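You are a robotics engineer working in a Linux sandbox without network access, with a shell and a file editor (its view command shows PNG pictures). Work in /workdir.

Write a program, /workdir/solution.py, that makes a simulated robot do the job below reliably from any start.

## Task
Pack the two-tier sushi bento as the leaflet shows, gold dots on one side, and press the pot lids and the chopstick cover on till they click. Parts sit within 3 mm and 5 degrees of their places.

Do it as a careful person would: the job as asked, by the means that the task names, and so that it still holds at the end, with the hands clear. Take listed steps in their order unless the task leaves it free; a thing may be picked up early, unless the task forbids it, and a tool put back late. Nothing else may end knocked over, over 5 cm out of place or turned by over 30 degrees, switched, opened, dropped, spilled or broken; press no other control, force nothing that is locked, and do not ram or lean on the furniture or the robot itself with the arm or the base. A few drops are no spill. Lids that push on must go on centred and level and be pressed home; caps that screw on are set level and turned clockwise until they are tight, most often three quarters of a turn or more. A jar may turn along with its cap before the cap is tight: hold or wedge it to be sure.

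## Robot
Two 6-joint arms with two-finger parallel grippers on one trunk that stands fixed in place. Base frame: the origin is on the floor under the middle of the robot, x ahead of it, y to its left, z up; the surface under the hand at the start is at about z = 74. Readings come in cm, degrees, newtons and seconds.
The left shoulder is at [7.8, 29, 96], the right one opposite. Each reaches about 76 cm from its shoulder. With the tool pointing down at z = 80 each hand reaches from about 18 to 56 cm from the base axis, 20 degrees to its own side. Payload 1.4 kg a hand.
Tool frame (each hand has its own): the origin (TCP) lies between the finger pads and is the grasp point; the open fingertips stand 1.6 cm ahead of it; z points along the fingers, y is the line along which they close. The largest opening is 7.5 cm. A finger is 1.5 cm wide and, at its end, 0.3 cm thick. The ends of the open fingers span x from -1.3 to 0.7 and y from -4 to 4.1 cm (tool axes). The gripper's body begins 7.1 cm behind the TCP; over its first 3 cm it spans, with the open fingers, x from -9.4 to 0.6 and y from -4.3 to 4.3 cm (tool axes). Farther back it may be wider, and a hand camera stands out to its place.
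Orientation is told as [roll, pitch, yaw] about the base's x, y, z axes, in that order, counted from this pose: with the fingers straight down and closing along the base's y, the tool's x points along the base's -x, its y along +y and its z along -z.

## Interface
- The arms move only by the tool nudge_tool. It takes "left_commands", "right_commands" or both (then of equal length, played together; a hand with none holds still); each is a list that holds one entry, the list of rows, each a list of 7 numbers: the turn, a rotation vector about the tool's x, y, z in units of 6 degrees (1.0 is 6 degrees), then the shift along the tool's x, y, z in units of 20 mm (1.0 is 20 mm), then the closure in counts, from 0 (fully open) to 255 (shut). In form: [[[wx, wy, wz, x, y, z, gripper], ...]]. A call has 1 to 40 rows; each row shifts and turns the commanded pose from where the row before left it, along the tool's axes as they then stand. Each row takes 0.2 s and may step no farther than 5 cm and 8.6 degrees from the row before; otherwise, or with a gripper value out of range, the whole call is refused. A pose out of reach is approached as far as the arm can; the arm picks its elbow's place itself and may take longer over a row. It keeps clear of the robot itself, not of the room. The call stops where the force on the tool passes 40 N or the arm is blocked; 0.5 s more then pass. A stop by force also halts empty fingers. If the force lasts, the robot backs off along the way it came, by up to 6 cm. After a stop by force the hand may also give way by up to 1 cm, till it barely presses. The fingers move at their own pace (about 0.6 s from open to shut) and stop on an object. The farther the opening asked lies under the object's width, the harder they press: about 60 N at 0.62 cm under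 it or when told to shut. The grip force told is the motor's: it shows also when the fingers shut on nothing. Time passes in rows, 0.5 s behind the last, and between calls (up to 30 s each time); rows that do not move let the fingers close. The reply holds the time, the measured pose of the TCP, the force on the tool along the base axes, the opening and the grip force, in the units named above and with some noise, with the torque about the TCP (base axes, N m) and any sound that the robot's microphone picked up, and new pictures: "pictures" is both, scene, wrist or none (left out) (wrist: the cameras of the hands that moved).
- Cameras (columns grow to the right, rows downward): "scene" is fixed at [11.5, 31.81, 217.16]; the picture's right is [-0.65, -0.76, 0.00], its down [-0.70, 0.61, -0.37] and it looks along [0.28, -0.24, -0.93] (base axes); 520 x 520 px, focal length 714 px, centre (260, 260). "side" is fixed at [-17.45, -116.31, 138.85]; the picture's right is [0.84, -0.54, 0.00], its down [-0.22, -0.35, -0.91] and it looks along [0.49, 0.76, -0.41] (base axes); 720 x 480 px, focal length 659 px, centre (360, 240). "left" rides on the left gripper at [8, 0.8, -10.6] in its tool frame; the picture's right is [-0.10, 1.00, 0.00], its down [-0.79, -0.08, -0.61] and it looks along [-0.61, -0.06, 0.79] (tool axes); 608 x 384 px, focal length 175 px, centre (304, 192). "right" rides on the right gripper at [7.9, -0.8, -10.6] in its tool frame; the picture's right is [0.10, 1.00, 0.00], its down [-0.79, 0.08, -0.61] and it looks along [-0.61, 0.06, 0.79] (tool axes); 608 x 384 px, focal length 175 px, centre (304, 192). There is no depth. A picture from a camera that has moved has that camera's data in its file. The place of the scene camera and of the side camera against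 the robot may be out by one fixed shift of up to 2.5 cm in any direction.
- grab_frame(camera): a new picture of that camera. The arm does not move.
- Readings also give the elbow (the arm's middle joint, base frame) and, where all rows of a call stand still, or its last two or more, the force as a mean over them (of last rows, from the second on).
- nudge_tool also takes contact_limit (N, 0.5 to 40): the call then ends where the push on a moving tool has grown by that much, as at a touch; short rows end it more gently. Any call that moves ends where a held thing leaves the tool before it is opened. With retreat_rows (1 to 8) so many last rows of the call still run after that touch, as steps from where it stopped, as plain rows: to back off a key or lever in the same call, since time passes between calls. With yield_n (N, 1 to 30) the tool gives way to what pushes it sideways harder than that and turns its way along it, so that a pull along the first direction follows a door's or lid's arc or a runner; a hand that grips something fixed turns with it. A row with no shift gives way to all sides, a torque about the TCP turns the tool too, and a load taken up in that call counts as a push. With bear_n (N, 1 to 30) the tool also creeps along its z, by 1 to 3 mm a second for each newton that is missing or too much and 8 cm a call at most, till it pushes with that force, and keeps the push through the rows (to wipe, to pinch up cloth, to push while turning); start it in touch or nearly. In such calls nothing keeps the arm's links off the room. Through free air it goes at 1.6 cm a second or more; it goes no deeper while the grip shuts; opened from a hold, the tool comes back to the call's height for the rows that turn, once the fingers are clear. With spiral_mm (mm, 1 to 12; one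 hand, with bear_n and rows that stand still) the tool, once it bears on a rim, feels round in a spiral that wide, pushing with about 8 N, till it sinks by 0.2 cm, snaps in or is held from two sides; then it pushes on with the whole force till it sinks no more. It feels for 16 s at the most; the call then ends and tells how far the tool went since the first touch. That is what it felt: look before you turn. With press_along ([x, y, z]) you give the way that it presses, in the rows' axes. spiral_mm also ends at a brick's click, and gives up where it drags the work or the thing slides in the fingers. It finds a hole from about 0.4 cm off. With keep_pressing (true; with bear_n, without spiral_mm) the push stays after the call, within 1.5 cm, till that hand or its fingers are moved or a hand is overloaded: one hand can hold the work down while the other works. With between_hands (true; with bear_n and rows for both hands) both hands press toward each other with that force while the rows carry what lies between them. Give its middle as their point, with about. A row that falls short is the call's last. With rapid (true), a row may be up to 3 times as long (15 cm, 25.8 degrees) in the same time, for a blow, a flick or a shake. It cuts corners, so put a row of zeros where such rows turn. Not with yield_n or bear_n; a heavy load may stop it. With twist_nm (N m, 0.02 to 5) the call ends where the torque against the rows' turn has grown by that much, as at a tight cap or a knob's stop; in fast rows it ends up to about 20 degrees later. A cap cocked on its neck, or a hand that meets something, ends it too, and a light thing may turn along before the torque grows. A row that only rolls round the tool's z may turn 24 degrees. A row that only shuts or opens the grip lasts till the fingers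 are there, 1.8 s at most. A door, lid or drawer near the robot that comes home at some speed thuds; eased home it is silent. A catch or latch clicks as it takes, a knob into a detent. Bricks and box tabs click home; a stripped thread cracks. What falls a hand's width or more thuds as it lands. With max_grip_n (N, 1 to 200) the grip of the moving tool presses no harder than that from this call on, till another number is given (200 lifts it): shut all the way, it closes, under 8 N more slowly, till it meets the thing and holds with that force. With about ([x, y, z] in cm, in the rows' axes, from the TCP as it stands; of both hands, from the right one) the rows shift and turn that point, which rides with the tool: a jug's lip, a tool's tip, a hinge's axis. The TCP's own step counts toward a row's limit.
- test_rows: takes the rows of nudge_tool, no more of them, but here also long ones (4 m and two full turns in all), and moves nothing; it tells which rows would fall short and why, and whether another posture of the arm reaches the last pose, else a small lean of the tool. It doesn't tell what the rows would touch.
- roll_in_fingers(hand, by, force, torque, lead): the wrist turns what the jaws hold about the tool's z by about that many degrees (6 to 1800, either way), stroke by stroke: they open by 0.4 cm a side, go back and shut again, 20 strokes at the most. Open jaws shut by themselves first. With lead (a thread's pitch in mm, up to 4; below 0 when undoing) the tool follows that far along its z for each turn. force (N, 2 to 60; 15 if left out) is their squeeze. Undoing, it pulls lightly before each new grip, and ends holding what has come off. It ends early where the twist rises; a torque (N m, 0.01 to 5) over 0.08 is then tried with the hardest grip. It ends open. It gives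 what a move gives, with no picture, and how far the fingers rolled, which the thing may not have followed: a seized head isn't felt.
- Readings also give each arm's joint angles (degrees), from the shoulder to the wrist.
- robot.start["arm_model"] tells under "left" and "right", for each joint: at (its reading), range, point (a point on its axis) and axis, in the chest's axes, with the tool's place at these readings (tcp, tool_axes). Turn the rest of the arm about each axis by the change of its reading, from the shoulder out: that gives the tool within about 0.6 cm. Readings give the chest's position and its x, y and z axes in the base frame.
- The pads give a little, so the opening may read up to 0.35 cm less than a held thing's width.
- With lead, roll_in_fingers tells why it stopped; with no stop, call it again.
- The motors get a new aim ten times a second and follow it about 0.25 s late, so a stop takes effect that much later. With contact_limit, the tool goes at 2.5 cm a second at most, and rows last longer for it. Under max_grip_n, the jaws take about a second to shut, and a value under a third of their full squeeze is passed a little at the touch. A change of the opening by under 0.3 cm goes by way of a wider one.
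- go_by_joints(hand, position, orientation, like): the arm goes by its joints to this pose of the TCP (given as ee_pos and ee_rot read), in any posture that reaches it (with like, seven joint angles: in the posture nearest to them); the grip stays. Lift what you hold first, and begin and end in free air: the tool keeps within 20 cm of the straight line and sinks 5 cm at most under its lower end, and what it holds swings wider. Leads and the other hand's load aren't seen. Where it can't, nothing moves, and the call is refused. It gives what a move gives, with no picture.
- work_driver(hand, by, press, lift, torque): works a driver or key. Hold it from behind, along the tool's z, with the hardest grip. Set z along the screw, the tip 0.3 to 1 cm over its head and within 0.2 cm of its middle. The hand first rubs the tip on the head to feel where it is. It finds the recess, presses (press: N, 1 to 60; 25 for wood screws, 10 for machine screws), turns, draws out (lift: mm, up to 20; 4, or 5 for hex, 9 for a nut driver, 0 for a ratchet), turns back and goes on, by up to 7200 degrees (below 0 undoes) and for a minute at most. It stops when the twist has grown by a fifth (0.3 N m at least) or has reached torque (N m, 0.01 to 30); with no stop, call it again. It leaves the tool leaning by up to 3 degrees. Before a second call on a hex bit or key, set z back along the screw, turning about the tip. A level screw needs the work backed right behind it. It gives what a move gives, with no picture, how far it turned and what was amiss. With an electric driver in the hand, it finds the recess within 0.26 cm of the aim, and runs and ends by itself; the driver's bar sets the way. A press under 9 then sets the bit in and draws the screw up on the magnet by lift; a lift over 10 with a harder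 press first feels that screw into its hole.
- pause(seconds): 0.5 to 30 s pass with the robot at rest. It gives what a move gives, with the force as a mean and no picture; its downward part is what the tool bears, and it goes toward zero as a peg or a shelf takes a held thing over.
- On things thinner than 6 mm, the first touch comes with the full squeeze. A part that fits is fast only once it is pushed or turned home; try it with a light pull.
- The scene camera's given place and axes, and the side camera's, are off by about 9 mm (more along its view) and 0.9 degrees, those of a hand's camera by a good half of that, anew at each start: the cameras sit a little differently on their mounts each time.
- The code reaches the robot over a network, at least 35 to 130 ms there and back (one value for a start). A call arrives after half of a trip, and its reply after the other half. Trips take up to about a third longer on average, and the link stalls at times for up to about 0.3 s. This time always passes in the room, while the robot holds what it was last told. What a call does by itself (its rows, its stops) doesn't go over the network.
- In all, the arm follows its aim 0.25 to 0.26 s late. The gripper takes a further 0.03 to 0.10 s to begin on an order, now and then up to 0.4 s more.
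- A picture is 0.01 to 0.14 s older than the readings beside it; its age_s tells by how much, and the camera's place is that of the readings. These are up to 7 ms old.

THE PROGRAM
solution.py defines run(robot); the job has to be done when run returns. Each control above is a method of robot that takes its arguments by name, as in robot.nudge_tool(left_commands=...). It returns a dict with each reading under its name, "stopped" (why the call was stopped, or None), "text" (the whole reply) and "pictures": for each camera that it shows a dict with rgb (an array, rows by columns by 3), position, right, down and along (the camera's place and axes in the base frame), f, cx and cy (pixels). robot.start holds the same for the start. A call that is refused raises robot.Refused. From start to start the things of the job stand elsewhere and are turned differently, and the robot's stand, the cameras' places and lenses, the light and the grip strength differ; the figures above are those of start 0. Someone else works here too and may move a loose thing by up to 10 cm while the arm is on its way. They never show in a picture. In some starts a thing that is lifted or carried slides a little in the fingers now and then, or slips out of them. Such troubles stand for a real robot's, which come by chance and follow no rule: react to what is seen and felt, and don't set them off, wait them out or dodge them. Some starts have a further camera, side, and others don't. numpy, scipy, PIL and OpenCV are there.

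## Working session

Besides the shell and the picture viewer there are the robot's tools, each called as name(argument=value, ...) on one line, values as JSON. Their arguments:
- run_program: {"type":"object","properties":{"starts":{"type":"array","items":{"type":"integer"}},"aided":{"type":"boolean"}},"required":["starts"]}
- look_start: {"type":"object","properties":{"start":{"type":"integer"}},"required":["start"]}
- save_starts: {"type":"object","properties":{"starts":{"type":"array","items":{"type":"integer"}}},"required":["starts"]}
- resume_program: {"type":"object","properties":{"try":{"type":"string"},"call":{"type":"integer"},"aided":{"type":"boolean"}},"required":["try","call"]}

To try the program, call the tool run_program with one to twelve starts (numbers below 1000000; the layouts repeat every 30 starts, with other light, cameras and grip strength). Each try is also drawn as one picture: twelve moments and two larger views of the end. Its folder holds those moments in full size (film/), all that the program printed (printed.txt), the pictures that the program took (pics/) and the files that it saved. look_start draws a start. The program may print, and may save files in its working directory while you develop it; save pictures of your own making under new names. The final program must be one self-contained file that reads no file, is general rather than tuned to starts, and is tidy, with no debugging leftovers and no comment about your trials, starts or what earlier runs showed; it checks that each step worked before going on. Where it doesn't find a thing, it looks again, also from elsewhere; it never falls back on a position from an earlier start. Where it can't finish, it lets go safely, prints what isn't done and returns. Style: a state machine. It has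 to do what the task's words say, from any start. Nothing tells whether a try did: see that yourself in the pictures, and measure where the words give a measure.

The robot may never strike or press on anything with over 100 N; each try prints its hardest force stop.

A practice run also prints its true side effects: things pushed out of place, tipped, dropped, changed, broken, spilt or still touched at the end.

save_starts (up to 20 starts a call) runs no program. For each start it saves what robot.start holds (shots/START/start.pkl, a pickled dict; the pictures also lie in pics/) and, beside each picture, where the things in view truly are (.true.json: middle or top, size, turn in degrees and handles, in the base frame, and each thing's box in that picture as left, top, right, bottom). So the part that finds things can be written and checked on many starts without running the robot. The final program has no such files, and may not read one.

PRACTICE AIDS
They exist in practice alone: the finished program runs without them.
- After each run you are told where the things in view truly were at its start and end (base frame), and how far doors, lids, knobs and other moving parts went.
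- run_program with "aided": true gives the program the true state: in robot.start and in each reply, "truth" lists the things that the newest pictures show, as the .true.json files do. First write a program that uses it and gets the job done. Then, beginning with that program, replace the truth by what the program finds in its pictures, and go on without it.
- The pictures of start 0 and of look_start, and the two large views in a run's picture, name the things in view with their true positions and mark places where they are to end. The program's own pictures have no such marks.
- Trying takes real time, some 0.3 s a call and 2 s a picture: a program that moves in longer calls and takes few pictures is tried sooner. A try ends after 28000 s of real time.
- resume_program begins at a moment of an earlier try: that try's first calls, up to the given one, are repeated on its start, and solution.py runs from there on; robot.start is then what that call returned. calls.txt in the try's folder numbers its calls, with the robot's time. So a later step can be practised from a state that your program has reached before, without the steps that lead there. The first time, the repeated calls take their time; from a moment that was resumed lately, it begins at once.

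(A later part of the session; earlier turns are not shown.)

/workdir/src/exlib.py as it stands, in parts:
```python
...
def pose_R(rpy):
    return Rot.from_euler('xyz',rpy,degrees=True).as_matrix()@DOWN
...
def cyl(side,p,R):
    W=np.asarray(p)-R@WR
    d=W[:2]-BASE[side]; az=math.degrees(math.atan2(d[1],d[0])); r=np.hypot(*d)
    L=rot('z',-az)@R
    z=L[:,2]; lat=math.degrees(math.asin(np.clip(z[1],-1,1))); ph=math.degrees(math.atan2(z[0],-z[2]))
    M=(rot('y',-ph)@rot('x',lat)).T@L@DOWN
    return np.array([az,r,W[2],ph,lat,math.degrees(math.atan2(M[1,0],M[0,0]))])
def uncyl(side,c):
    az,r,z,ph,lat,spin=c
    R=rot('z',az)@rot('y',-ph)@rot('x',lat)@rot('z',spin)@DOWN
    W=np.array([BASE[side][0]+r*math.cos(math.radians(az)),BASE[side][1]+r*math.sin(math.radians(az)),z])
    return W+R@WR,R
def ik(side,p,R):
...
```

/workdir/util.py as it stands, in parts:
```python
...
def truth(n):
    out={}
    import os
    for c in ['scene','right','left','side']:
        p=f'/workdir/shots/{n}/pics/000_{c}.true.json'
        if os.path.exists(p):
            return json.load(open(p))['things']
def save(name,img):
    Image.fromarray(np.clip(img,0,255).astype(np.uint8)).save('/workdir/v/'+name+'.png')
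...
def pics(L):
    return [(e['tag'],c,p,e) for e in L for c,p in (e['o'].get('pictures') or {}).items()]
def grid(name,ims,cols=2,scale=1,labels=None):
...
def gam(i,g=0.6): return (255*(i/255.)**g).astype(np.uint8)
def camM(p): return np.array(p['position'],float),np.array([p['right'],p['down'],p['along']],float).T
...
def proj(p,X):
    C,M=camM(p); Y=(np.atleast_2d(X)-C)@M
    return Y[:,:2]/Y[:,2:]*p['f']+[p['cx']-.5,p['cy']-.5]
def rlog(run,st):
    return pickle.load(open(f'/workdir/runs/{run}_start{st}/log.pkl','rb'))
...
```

View /workdir/v/a.png

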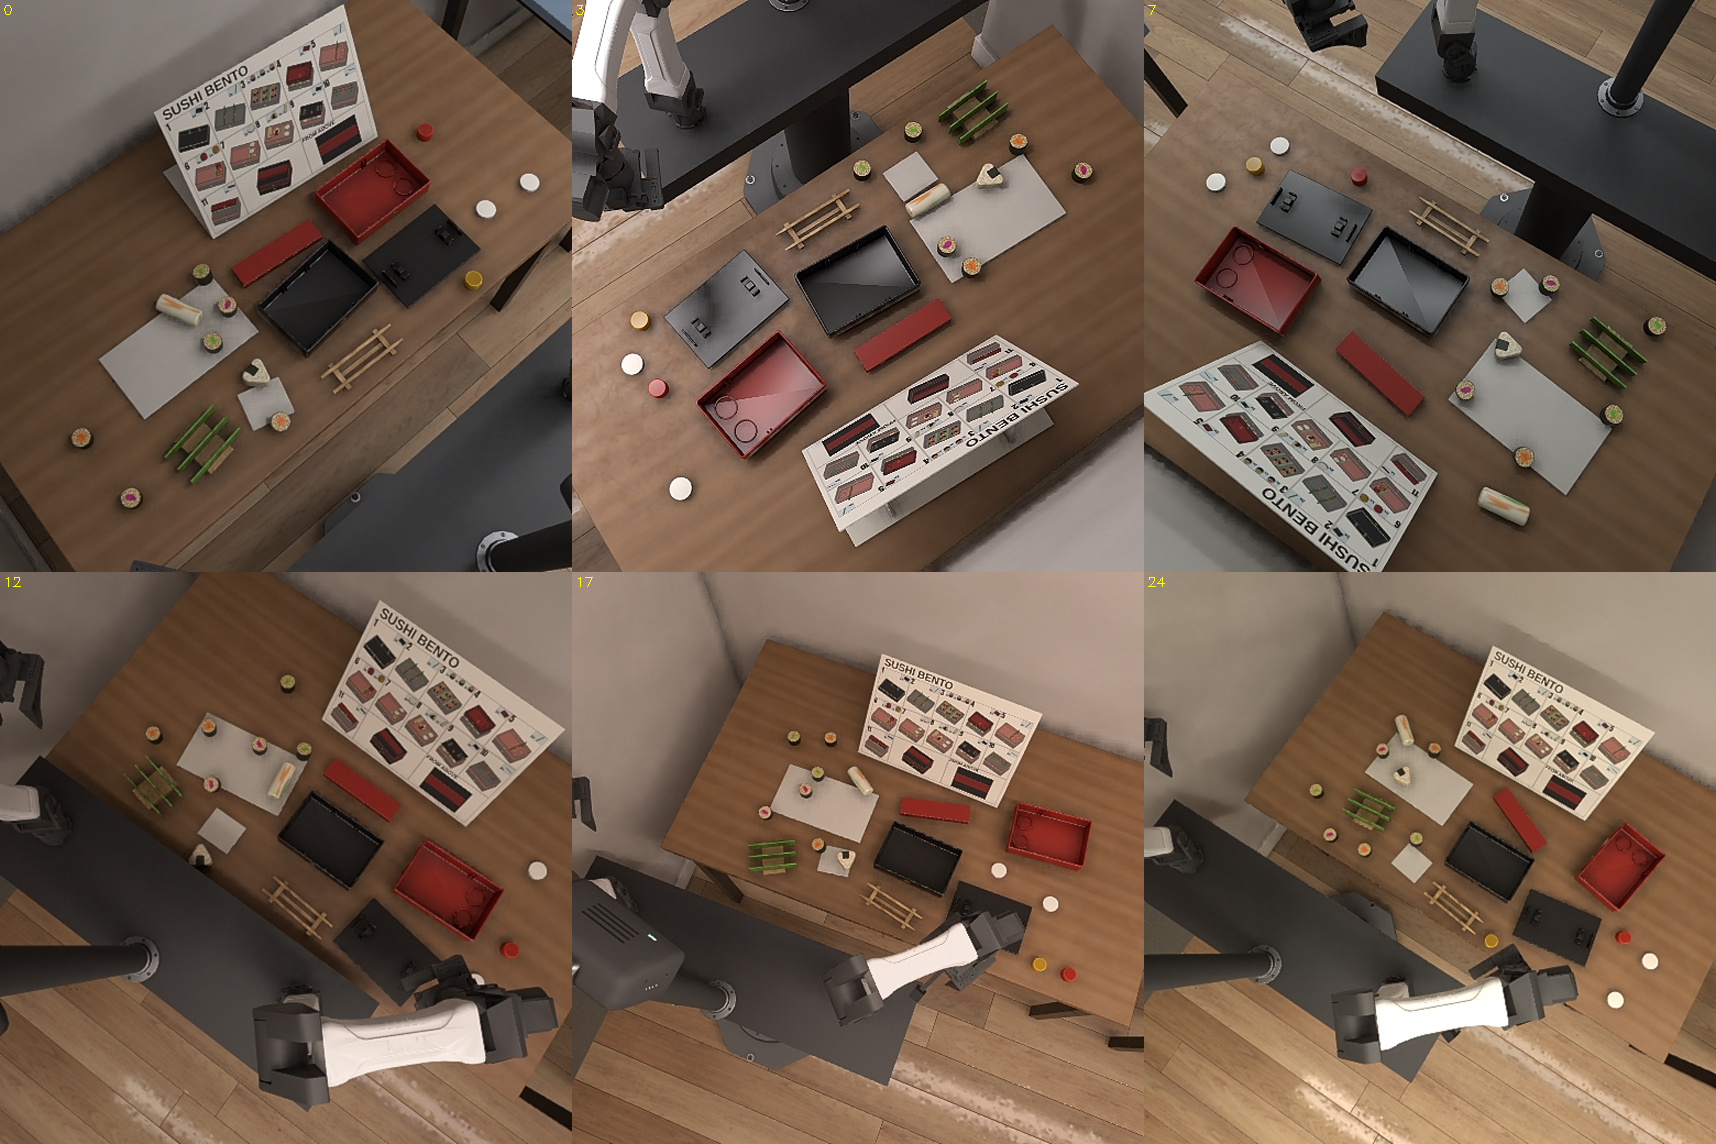

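View /workdir/v/b.png

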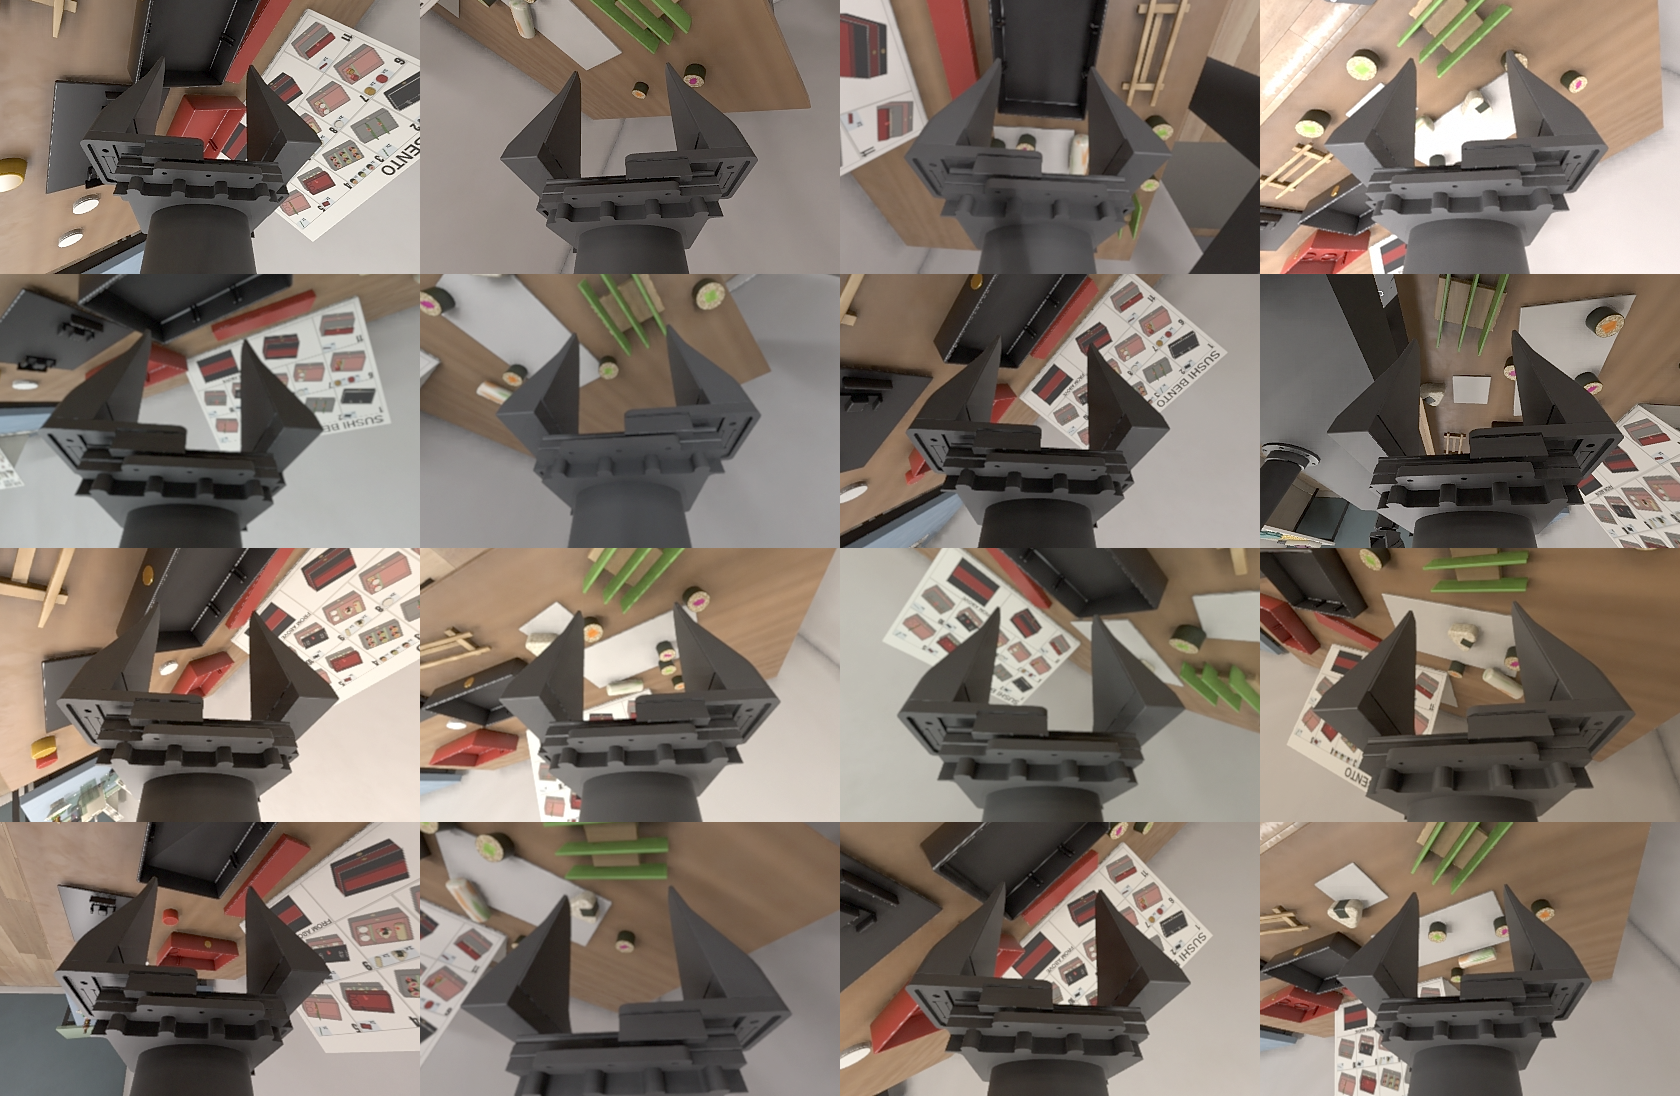

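```bash
cd /workdir && cat > t1.py <<'E'
from util import *
P=pics(rlog('007',28))
A=[p['rgb'].astype(np.float32) for t,c,p,e in P if t=='cal' and c=='left']
m=np.mean(A,0)[:,::-1]
def z(im,x0=150,x1=460,y0=140,y1=384,s=5):
    im=cv2.resize(gam(im[y0:y1,x0:x1].astype(np.uint8),.55),None,fx=s,fy=s,interpolation=cv2.INTER_CUBIC)
    for x in range(x0,x1,10):
        cv2.line(im,(int((x-x0+.5)*s),0),(int((x-x0+.5)*s),8),(255,255,0),1)
        if x%20==0: cv2.putText(im,str(x),(int((x-x0)*s)-12,22),0,.45,(255,255,0),1)
    for y in range(y0,y1,10):
        cv2.line(im,(0,int((y-y0+.5)*s)),(8,int((y-y0+.5)*s)),(255,255,0),1)
        if y%20==0: cv2.putText(im,str(y),(10,int((y-y0)*s)+6),0,.45,(255,255,0),1)
    return im
save('a',z(m))
G=[(p['rgb'][:,::-1],e['o']['left_width']) for t,c,p,e in P if t=='grip' and c=='left']
print([g[1] for g in G])
grid('b',[z(G[k][0],190,420,150,300,4) for k in range(4)],2)
E
python t1.py
```

```text
[0.0, 2.49, 5.01, 7.49]
```

View /workdir/v/a.png

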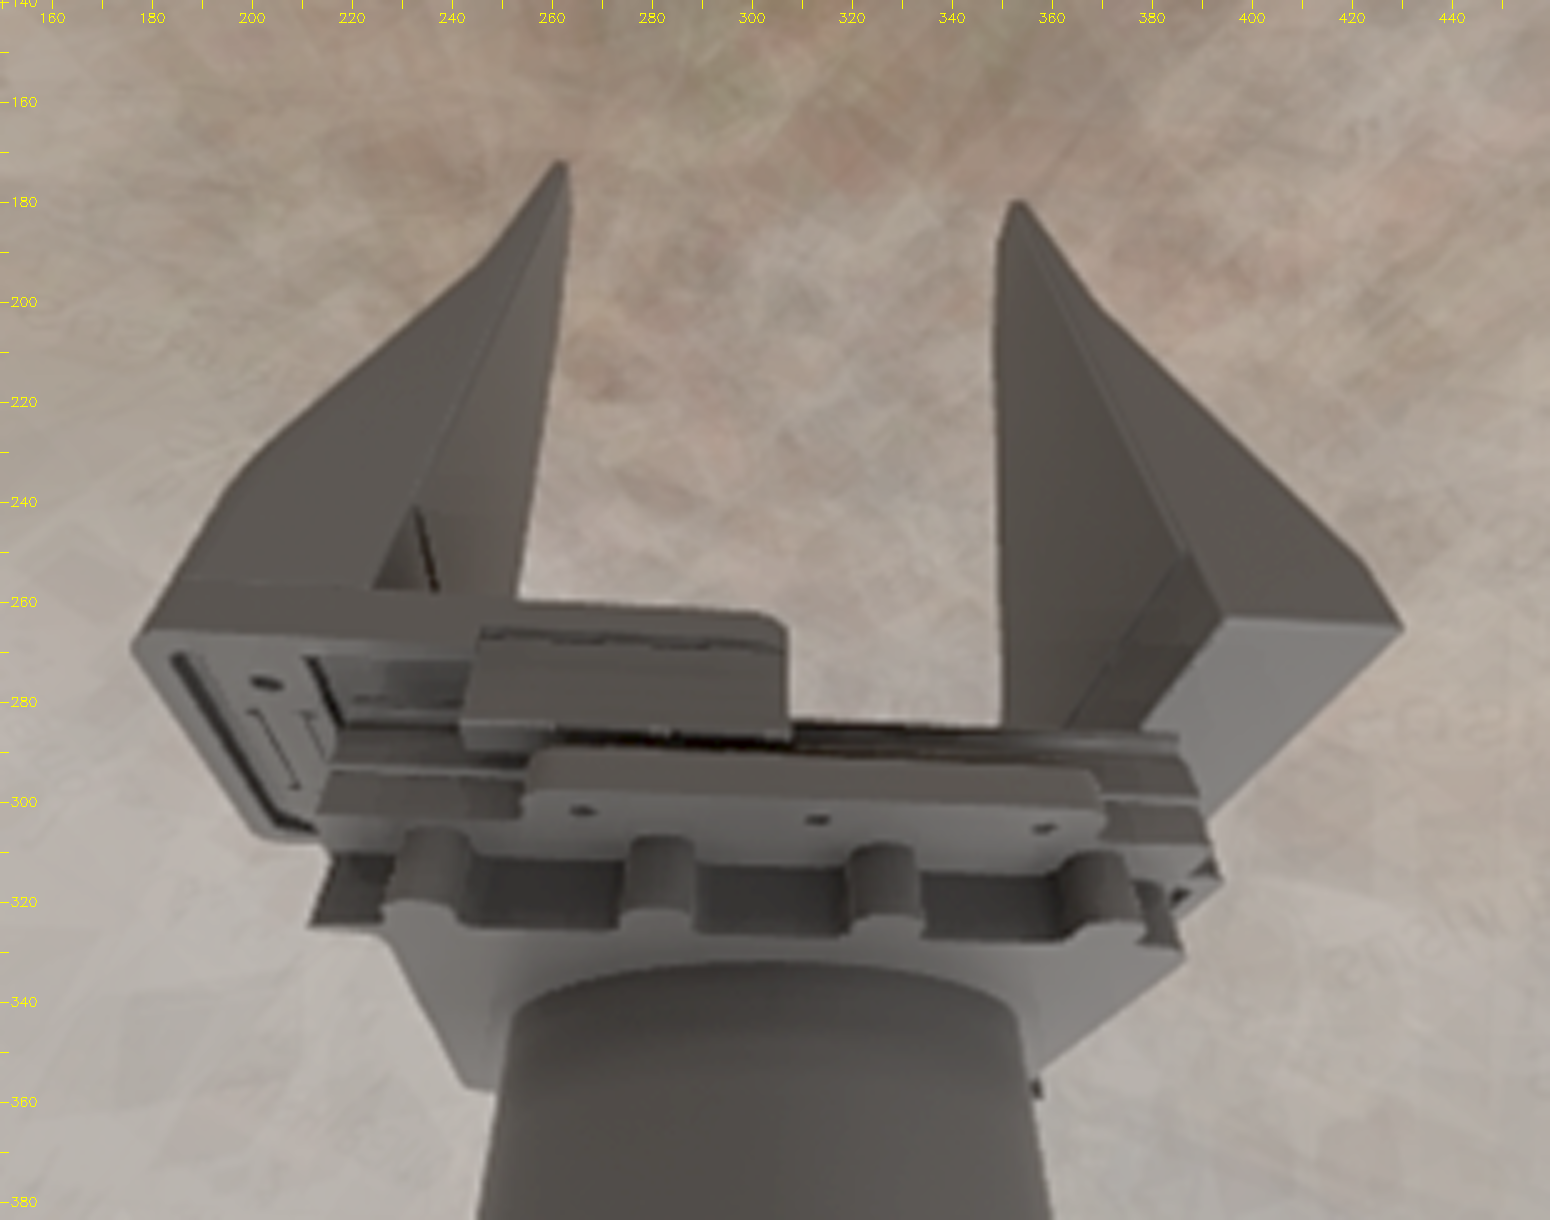

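View /workdir/v/b.png

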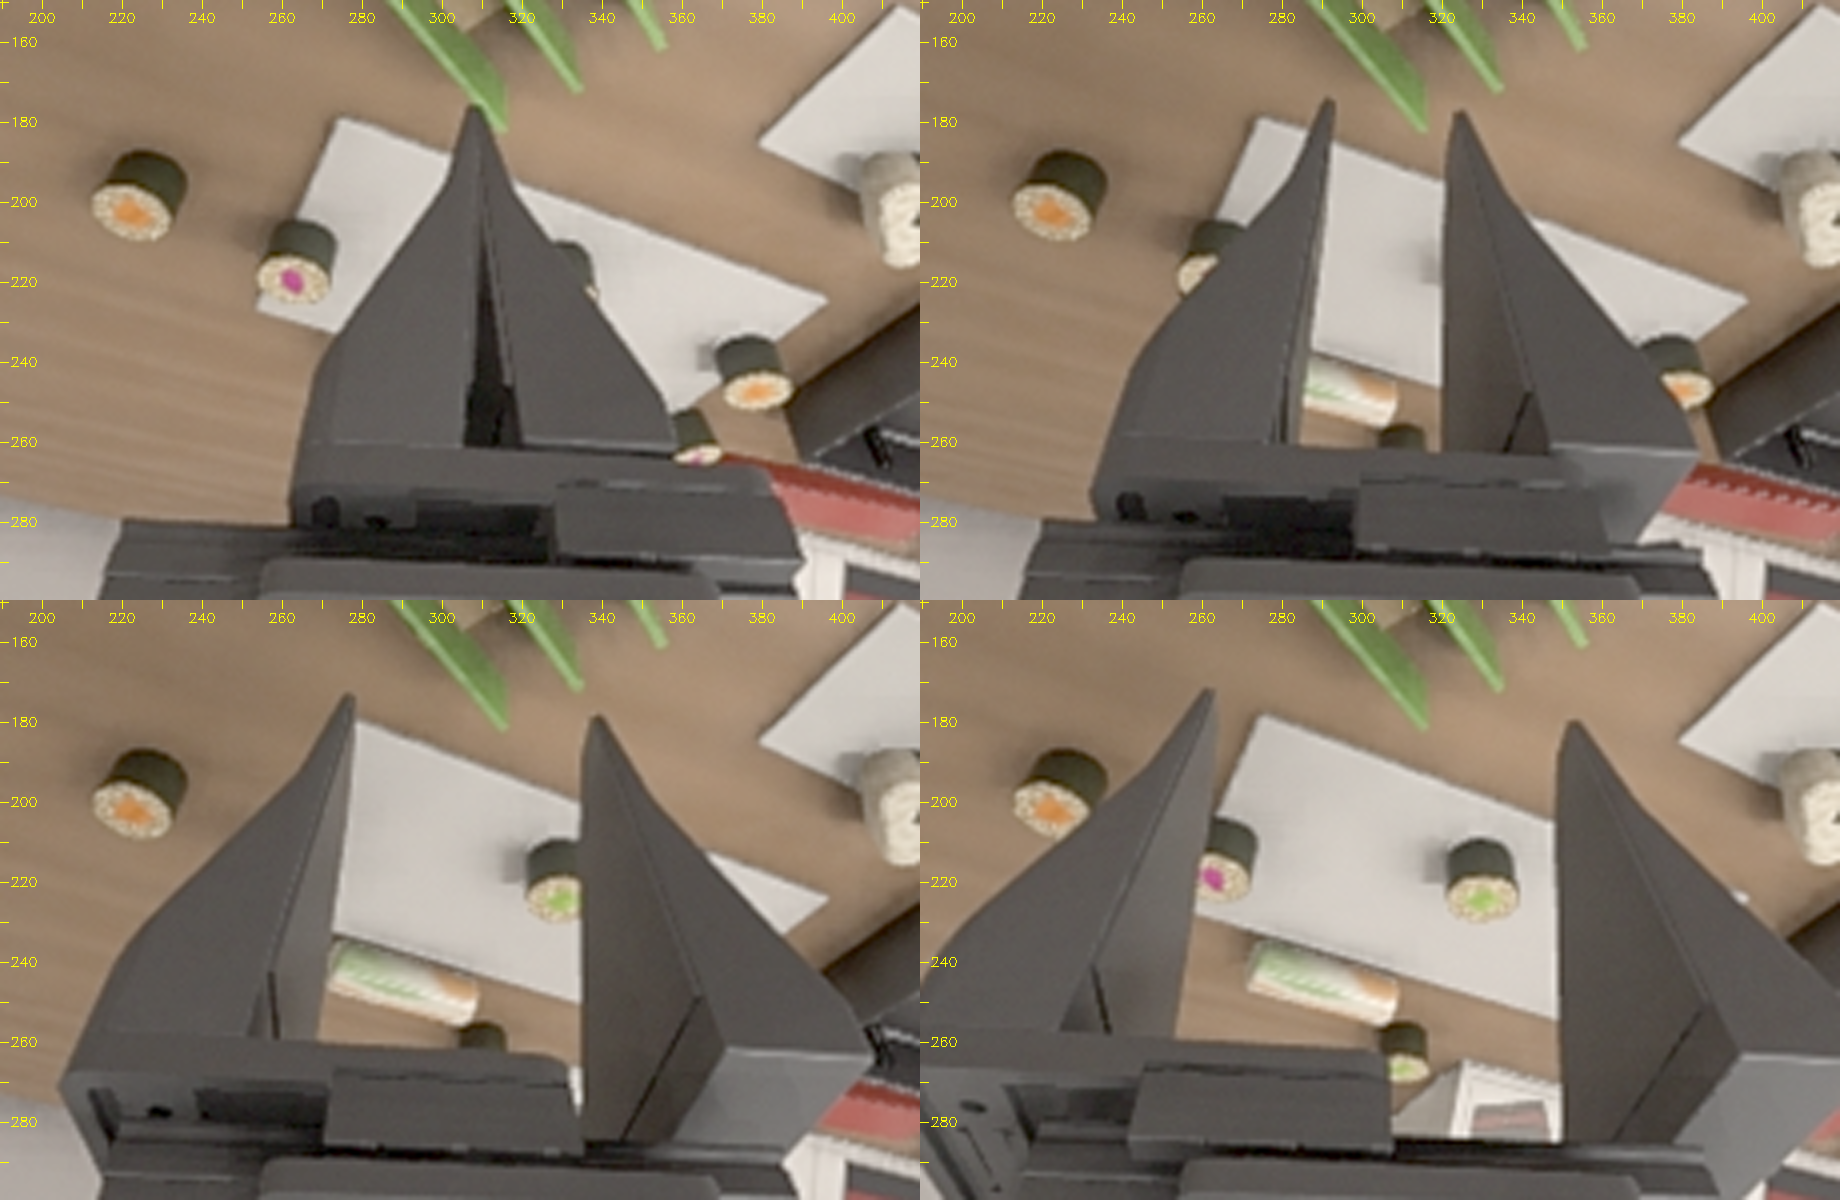

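```bash
cd /workdir && cat > t1.py <<'E'
from fit1 import *
for st in S7[:5]:
  L=rlog('007',st)
  for h in ('right','left'):
    Q=[];E=[];S=[]
    for a,b in zip(L,L[1:]):
        if b['tag']!='cal' or b.get('hand')!=h: continue
        o=b['o']; qm=ik(h,np.array(o[h+'_ee_pos']),pose_R(o[h+'_ee_rot']))[0]
        qc,D=ik(h,*b['cmd'][h])
        c0,c1=cyl(h,*a['cmd'][h]),cyl(h,*b['cmd'][h]); qp=ik(h,*uncyl(h,c0+(c1-c0)*.8))[0]
        if D>50: continue
        Q.append(qc);E.append(qm-qc);S.append(np.sign(qc-qp)*(abs(qc-qp)>.4))
    E=np.array(E);S=np.array(S); out=''
    for j in range(6):
        m=S[:,j]!=0; A=np.c_[np.ones(m.sum()),S[m,j]]; x=np.linalg.lstsq(A,E[m,j],rcond=None)[0]
        out+=' | %5.2f %5.2f sd%.2f'%(*x,np.std(E[m,j]-A@x))
    print('%2d'%st,h[0],out)
L=log('005')
for a,b in zip(L,L[1:]):
    if b['tag'] in('step','still'):
        o=b['o'];h='right'; qm=ik(h,np.array(o[h+'_ee_pos']),pose_R(o[h+'_ee_rot']))[0]; qc=ik(h,*b['cmd'][h])[0]
        print(np.round(qc-ik(h,*a['cmd'][h])[0],2),np.round(qm-qc,2),np.round(o[h+'_ee_pos']-b['cmd'][h][0],2))
E
python t1.py
```

```text
 0 r  | -0.02 -0.14 sd0.13 | -0.05 -0.42 sd0.22 |  0.13 -0.38 sd0.29 | -0.01 -0.34 sd0.23 |  0.01 -0.30 sd0.15 | -0.03 -0.28 sd0.24
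 0 l  |  0.02 -0.18 sd0.11 |  0.19 -0.39 sd0.25 | -0.13 -0.17 sd0.46 |  0.07 -0.14 sd0.29 |  0.01 -0.19 sd0.14 |  0.06 -0.27 sd0.17
 3 r  |  0.03 -0.10 sd0.14 | -0.16 -0.47 sd0.20 |  0.28 -0.52 sd0.31 |  0.03 -0.40 sd0.23 | -0.05 -0.25 sd0.11 |  0.13 -0.28 sd0.17
 3 l  |  0.04 -0.18 sd0.12 | -0.03 -0.33 sd0.26 | -0.14 -0.29 sd0.38 |  0.28 -0.29 sd0.24 |  0.05 -0.21 sd0.16 |  0.01 -0.27 sd0.13
 7 r  |  0.04 -0.15 sd0.13 | -0.03 -0.40 sd0.12 |  0.11 -0.37 sd0.27 |  0.01 -0.33 sd0.24 |  0.07 -0.21 sd0.14 |  0.11 -0.32 sd0.19
 7 l  | -0.09 -0.14 sd0.10 |  0.18 -0.35 sd0.18 | -0.15 -0.23 sd0.24 | -0.03 -0.34 sd0.23 |  0.00 -0.31 sd0.13 | -0.04 -0.26 sd0.12
12 r  |  0.02 -0.20 sd0.14 | -0.11 -0.39 sd0.18 | -0.08 -0.28 sd0.25 |  0.27 -0.20 sd0.22 |  0.02 -0.24 sd0.14 |  0.05 -0.27 sd0.17
12 l  | -0.04 -0.16 sd0.19 | -0.16 -0.34 sd0.29 | -0.10 -0.32 sd0.29 |  0.31 -0.22 sd0.31 |  0.05 -0.25 sd0.16 | -0.05 -0.27 sd0.20
17 r  | -0.04 -0.25 sd0.12 | -0.09 -0.35 sd0.38 |  0.14 -0.26 sd0.54 |  0.00 -0.44 sd0.37 | -0.01 -0.24 sd0.19 | -0.06 -0.26 sd0.15
17 l  |  0.07 -0.17 sd0.14 |  0.08 -0.38 sd0.32 | -0.17 -0.01 sd0.57 |  0.21 -0.15 sd0.48 |  0.00 -0.16 sd0.09 |  0.01 -0.28 sd0.13
[0. 0. 0. 0. 0. 0.] [-0.12 -0.41  0.55 -0.35  0.01 -0.22] [-0.11 -0.1   0.  ]
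[0. 0. 0. 0. 0. 0.] [-0.12 -0.39  0.53 -0.34  0.01 -0.22] [-0.1 -0.1  0. ]
[0. 0. 0. 0. 0. 0.] [-0.12 -0.39  0.53 -0.34  0.01 -0.22] [-0.1 -0.1  0. ]
[ 0.17  0.04 -0.06  0.02  0.    0.17] [-0.13 -0.28  0.48 -0.4   0.01 -0.13] [-0.07 -0.09 -0.04]
[ 0.17  0.04 -0.06  0.02  0.    0.17] [-0.14 -0.43  0.59 -0.36  0.01 -0.14] [-0.12 -0.11  0.  ]
[ 0.17  0.04 -0.06  0.02  0.    0.17] [-0.06 -0.38  0.51 -0.33  0.01 -0.06] [-0.1  -0.06  0.  ]
[ 0.17  0.04 -0.06  0.02  0.    0.17] [-0.06 -0.5   0.59 -0.38  0.01 -0.06] [-0.1  -0.06  0.03]
[ 0.17  0.04 -0.06  0.02  0.    0.17] [ 0.06 -0.4   0.39 -0.29  0.02  0.06] [-0.05  0.02  0.05]
[ 0.17  0.04 -0.06  0.02  0.    0.17] [ 0.06 -0.27  0.35 -0.18  0.01  0.06] [-0.1   0.01  0.01]
[-0.04  0.18 -0.26  0.08  0.   -0.04] [ 0.02 -0.38  0.43 -0.25  0.01  0.02] [-0.09 -0.01  0.03]
[-0.04  0.18 -0.26  0.08  0.   -0.04] [ 0.05 -0.48  0.55 -0.38  0.02  0.05] [-0.1  -0.    0.03]
[-0.04  0.18 -0.26  0.08  0.   -0.04] [ 0.08 -0.35  0.41 -0.27  0.01  0.18] [-0.09  0.03  0.02]
[-0.04  0.18 -0.26  0.09  0.   -0.04] [ 0.12 -0.27  0.49 -0.42  0.01  0.22] [-0.1   0.05 -0.05]
[-0.04  0.18 -0.26  0.09  0.   -0.04] [ 0.06 -0.28  0.6  -0.51  0.01  0.16] [-0.12  0.01 -0.08]
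[-0.04  0.18 -0.26  0.09  0.   -0.04] [-0.01 -0.36  0.57 -0.41  0.01  0.19] [-0.12 -0.02 -0.03]
[ 0.   -0.12 -0.09  0.21  0.    0.  ] [ 0.02 -0.26  0.58 -0.42  0.01  0.22] [-0.15 -0.01 -0.08]
[ 0.   -0.12 -0.09  0.21  0.    0.  ] [ 0.22 -0.22  0.43 -0.32  0.01  0.22] [-0.13  0.1  -0.05]
[ 0.   -0.12 -0.09  0.21  0.    0.  ] [ 0.08 -0.05  0.54 -0.6   0.01  0.18] [-0.11  0.03 -0.18]
[ 0.   -0.12 -0.09  0.21  0.    0.  ] [ 0.07  0.01  0.58 -0.39 -0.01  0.17] [-0.23 -0.   -0.2 ]
[ 0.   -0.12 -0.09  0.21  0.    0.  ] [-0.01  0.05  0.69 -0.45 -0.02  0.19] [-0.28 -0.05 -0.26]
[ 0.   -0.12 -0.09  0.21  0.    0.  ] [ 0.22  0.16  0.45 -0.31 -0.02  0.22] [-0.23  0.08 -0.23]
[-0.17 -0.04  0.06 -0.02  0.   -0.17] [ 0.09  0.15  0.34 -0.29 -0.01  0.19] [-0.15  0.03 -0.19]
[-0.17 -0.04  0.06 -0.02  0.   -0.17] [ 0.3   0.16  0.29 -0.26 -0.01  0.4 ] [-0.16  0.15 -0.18]
[-0.17 -0.04  0.06 -0.02  0.   -0.17] [ 0.26  0.14  0.29 -0.24 -0.01  0.36] [-0.16  0.13 -0.17]
[-0.17 -0.04  0.06 -0.02  0.   -0.17] [ 0.33  0.23  0.16 -0.2  -0.01  0.43] [-0.12  0.18 -0.17]
[-0.17 -0.04  0.06 -0.02  0.   -0.17] [ 0.29  0.12  0.23 -0.35  0.    0.39] [-0.07  0.16 -0.15]
[-0.17 -0.04  0.06 -0.02  0.   -0.17] [ 0.21  0.2   0.16 -0.26 -0.    0.31] [-0.07  0.12 -0.16]
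[ 0.04 -0.18  0.26 -0.08  0.    0.04] [ 0.28  0.18  0.11 -0.19 -0.    0.38] [-0.07  0.16 -0.13]
[ 0.04 -0.18  0.26 -0.08  0.    0.04] [ 0.16  0.22  0.03 -0.04 -0.01  0.26] [-0.07  0.09 -0.11]
[ 0.04 -0.18  0.26 -0.08  0.    0.04] [ 0.08  0.16  0.11 -0.07 -0.01  0.18] [-0.09  0.04 -0.11]
[ 0.04 -0.18  0.26 -0.08  0.    0.04] [ 0.13  0.17  0.04  0.09 -0.01  0.23] [-0.12  0.06 -0.08]
[ 0.04 -0.18  0.26 -0.08  0.    0.04] [ 0.02  0.2   0.12  0.08 -0.02  0.12] [-0.16 -0.01 -0.12]
[ 0.04 -0.18  0.26 -0.08  0.    0.04] [ 0.05  0.21  0.03  0.06 -0.01  0.15] [-0.1   0.02 -0.1 ]
[ 0.    0.12  0.09 -0.22  0.    0.  ] [ 0.05  0.08  0.14  0.08 -0.01  0.15] [-0.15  0.01 -0.07]
[ 0.    0.12  0.09 -0.22  0.    0.  ] [ 0.04 -0.03  0.06  0.17 -0.01  0.14] [-0.11  0.01  0.01]
[ 0.    0.13  0.09 -0.22  0.    0.  ] [ 0.01 -0.15  0.13  0.02  0.    0.11] [-0.06  0.    0.03]
[ 0.    0.13  0.09 -0.22  0.    0.  ] [ 0.03 -0.29  0.09  0.2   0.    0.13] [-0.08  0.01  0.12]
[ 0.    0.13  0.09 -0.22  0.    0.  ] [ 0.05 -0.34 -0.02  0.26  0.    0.15] [-0.02  0.03  0.18]
[ 0.    0.13  0.09 -0.22  0.    0.  ] [ 0.13 -0.42  0.13  0.09  0.01  0.23] [-0.04  0.07  0.16]
```

```bash
cd /workdir && cat > t1.py <<'E'
from fit1 import *
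def table_col(p):
    im=p['rgb'][::3,::3].astype(np.float32); H,W=im.shape[:2]
    uv=np.stack(np.meshgrid(np.arange(W)*3,np.arange(H)*3),-1).reshape(-1,2)
    C,d=ray(p,uv); X=C+d*((74-C[2])/np.minimum(d[:,2:3],-1e-3))
    c=im.reshape(-1,3)+1
    m=(X[:,0]>30)&(X[:,0]<75)&(X[:,1]>-75)&(X[:,1]<25)
    a=np.log(c[:,0]/c[:,1]); b=np.log(c[:,1]/c[:,2])
    m&=(a+b>.33)&(a<.62)&(a>.1)&(b>.1)&(c.max(1)>35)
    return np.median(c[m],0) if m.sum()>50 else np.full(3,np.nan)
def ch(c): c=np.array(c); return np.stack([np.log(c[...,1]),np.log(c[...,0]/c[...,1]),np.log(c[...,1]/c[...,2])],-1)
for st in S7:
    P=pics(rlog('007',st))
    for h in ('scene','right','left'):
        V=[p for t,c,p,e in P if c==h and t!='grip']
        T=ch([table_col(p) for p in V])
        Wt=[]
        for p in V:
            c=p['rgb'].reshape(-1,3).astype(float)+1; k=ch(c); m=(np.abs(k[:,1:]).max(1)<.25)&(c.max(1)<250); c=c[m]; c=c[c[:,1]>np.percentile(c[:,1],90)]; Wt.append(np.median(c,0))
        Wt=ch(Wt)
        G=ch([np.median(p['rgb'][350:380,280:330].reshape(-1,3),0) for p in V]) if h!='scene' else np.zeros((1,3))
        f=lambda A:'%4.0f %5.2f %5.2f (%.2f %.2f %.2f)'%(np.exp(np.nanmedian(A[:,0])),*np.nanmedian(A,0)[1:],*np.nanstd(A,0))
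        print('%2d %s'%(st,h[0]),'T',f(T),'W',f(Wt),'G',f(G),'T-W',np.round(np.nanmedian(T-Wt,0),2))
E
python t1.py
```

```text
 0 s T   79  0.28  0.29 (0.01 0.01 0.01) W  182  0.04  0.03 (0.05 0.01 0.02) G    1  0.00  0.00 (0.00 0.00 0.00) T-W [-0.83  0.25  0.26]
 0 r T   92  0.28  0.31 (0.15 0.02 0.04) W  204  0.03  0.05 (0.11 0.02 0.01) G   30  0.09  0.08 (0.27 0.05 0.05) T-W [-0.74  0.24  0.26]
 0 l T   71  0.31  0.33 (0.11 0.03 0.05) W  163  0.07  0.06 (0.09 0.02 0.02) G   24  0.11  0.09 (0.32 0.05 0.06) T-W [-0.81  0.24  0.26]
 3 s T   92  0.26  0.21 (0.01 0.00 0.01) W  195  0.06  0.04 (0.00 0.00 0.00) G    1  0.00  0.00 (0.00 0.00 0.00) T-W [-0.75  0.19  0.17]
 3 r T   82  0.29  0.29 (0.09 0.01 0.02) W  177  0.05  0.03 (0.08 0.01 0.01) G   35  0.06  0.00 (0.34 0.03 0.03) T-W [-0.81  0.24  0.26]
 3 l T  137  0.26  0.27 (0.06 0.01 0.02) W  222  0.06  0.02 (0.05 0.03 0.02) G   54  0.06  0.03 (0.24 0.03 0.03) T-W [-0.49  0.19  0.25]
 7 s T   79  0.21  0.22 (0.01 0.00 0.00) W  176  0.01  0.04 (0.01 0.00 0.00) G    1  0.00  0.00 (0.00 0.00 0.00) T-W [-0.8   0.2   0.18]
 7 r T   76  0.23  0.31 (0.11 0.01 0.02) W  171 -0.01  0.04 (0.09 0.01 0.01) G   36 -0.03  0.00 (0.35 0.04 0.05) T-W [-0.78  0.23  0.26]
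 7 l T   74  0.25  0.27 (0.07 0.01 0.02) W  168  0.01  0.00 (0.07 0.00 0.01) G   25  0.04  0.04 (0.32 0.04 0.04) T-W [-0.84  0.24  0.27]
12 s T   70  0.37  0.36 (0.02 0.00 0.00) W  178  0.10  0.08 (0.01 0.00 0.01) G    1  0.00  0.00 (0.00 0.00 0.00) T-W [-0.93  0.27  0.28]
12 r T   76  0.29  0.32 (0.11 0.01 0.01) W  167  0.05  0.05 (0.11 0.04 0.03) G   38  0.03  0.03 (0.37 0.04 0.02) T-W [-0.7   0.25  0.26]
12 l T   73  0.30  0.34 (0.07 0.02 0.03) W  177  0.06  0.07 (0.09 0.01 0.01) G   23  0.09  0.06 (0.42 0.04 0.04) T-W [-0.91  0.25  0.27]
17 s T   79  0.38  0.40 (0.00 0.00 0.00) W  196  0.12  0.11 (0.00 0.00 0.00) G    1  0.00  0.00 (0.00 0.00 0.00) T-W [-0.91  0.26  0.29]
17 r T  101  0.33  0.36 (0.10 0.03 0.04) W  218  0.08  0.08 (0.05 0.03 0.03) G   37  0.15  0.11 (0.32 0.05 0.05) T-W [-0.73  0.24  0.3 ]
17 l T   99  0.29  0.34 (0.06 0.02 0.03) W  227  0.04  0.06 (0.04 0.01 0.01) G   37  0.08  0.08 (0.33 0.04 0.04) T-W [-0.8   0.24  0.28]
24 s T   81  0.33  0.42 (0.01 0.00 0.00) W  201  0.10  0.14 (0.01 0.00 0.00) G    1  0.00  0.00 (0.00 0.00 0.00) T-W [-0.91  0.23  0.28]
24 r T   88  0.26  0.36 (0.09 0.02 0.03) W  196  0.02  0.07 (0.07 0.01 0.01) G   29  0.04  0.12 (0.37 0.04 0.05) T-W [-0.76  0.24  0.29]
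24 l T   70  0.33  0.44 (0.12 0.03 0.06) W  172  0.10  0.15 (0.09 0.01 0.01) G   14  0.18  0.25 (0.55 0.07 0.08) T-W [-0.9   0.24  0.28]
26 s T   69  0.29  0.30 (0.02 0.01 0.01) W  168  0.06  0.06 (0.01 0.00 0.00) G    1  0.00  0.00 (0.00 0.00 0.00) T-W [-0.89  0.22  0.24]
26 r T   78  0.32  0.32 (0.06 0.02 0.04) W  178  0.07  0.05 (0.08 0.01 0.01) G   24  0.13  0.07 (0.30 0.05 0.04) T-W [-0.8   0.24  0.27]
26 l T   70  0.29  0.29 (0.06 0.01 0.02) W  174  0.05  0.03 (0.08 0.00 0.01) G   12  0.08  0.00 (0.65 0.05 0.04) T-W [-0.92  0.24  0.27]
28 s T   98  0.24  0.25 (0.02 0.00 0.00) W  225  0.02  0.03 (0.02 0.01 0.01) G    1  0.00  0.00 (0.00 0.00 0.00) T-W [-0.83  0.23  0.21]
28 r T   91  0.30  0.36 (0.11 0.01 0.03) W  184  0.06  0.07 (0.09 0.02 0.01) G   40  0.07  0.06 (0.36 0.04 0.04) T-W [-0.75  0.25  0.29]
28 l T   81  0.30  0.35 (0.12 0.03 0.05) W  186  0.05  0.07 (0.09 0.01 0.01) G   28  0.08  0.07 (0.22 0.04 0.04) T-W [-0.78  0.24  0.28]
```

```bash
cd /workdir && cat > t1.py <<'E'
from fit1 import *
ims=[]
for name in ('rice paper roll','rice ball','bento divider'):
  for st in S7:
    L=rlog('007',st); X=np.array([t for t in truth(st) if t['name']==name][-2 if 'div' in name else 0]['centre']); best=[]
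    for t,c,p,e in pics(L):
        if t!='cal': continue
        C,M=camM(p); Y=(X-C)@M; uv=proj(p,X)[0]
        if Y[2]>0 and 70<uv[0]<540 and 50<uv[1]<165: best.append((np.linalg.norm(Y),uv,p))
    if not best: continue
    d,uv,p=min(best,key=lambda b:b[0]); r=int((9 if 'div' in name else 6.5)*175/d)
    im=cv2.getRectSubPix(p['rgb'],(2*r,2*r),tuple(uv)); ims.append(cv2.resize(im,(300,300),interpolation=cv2.INTER_CUBIC))
grid('a',ims,6)
E
python t1.py
```

```text
(no output)
```

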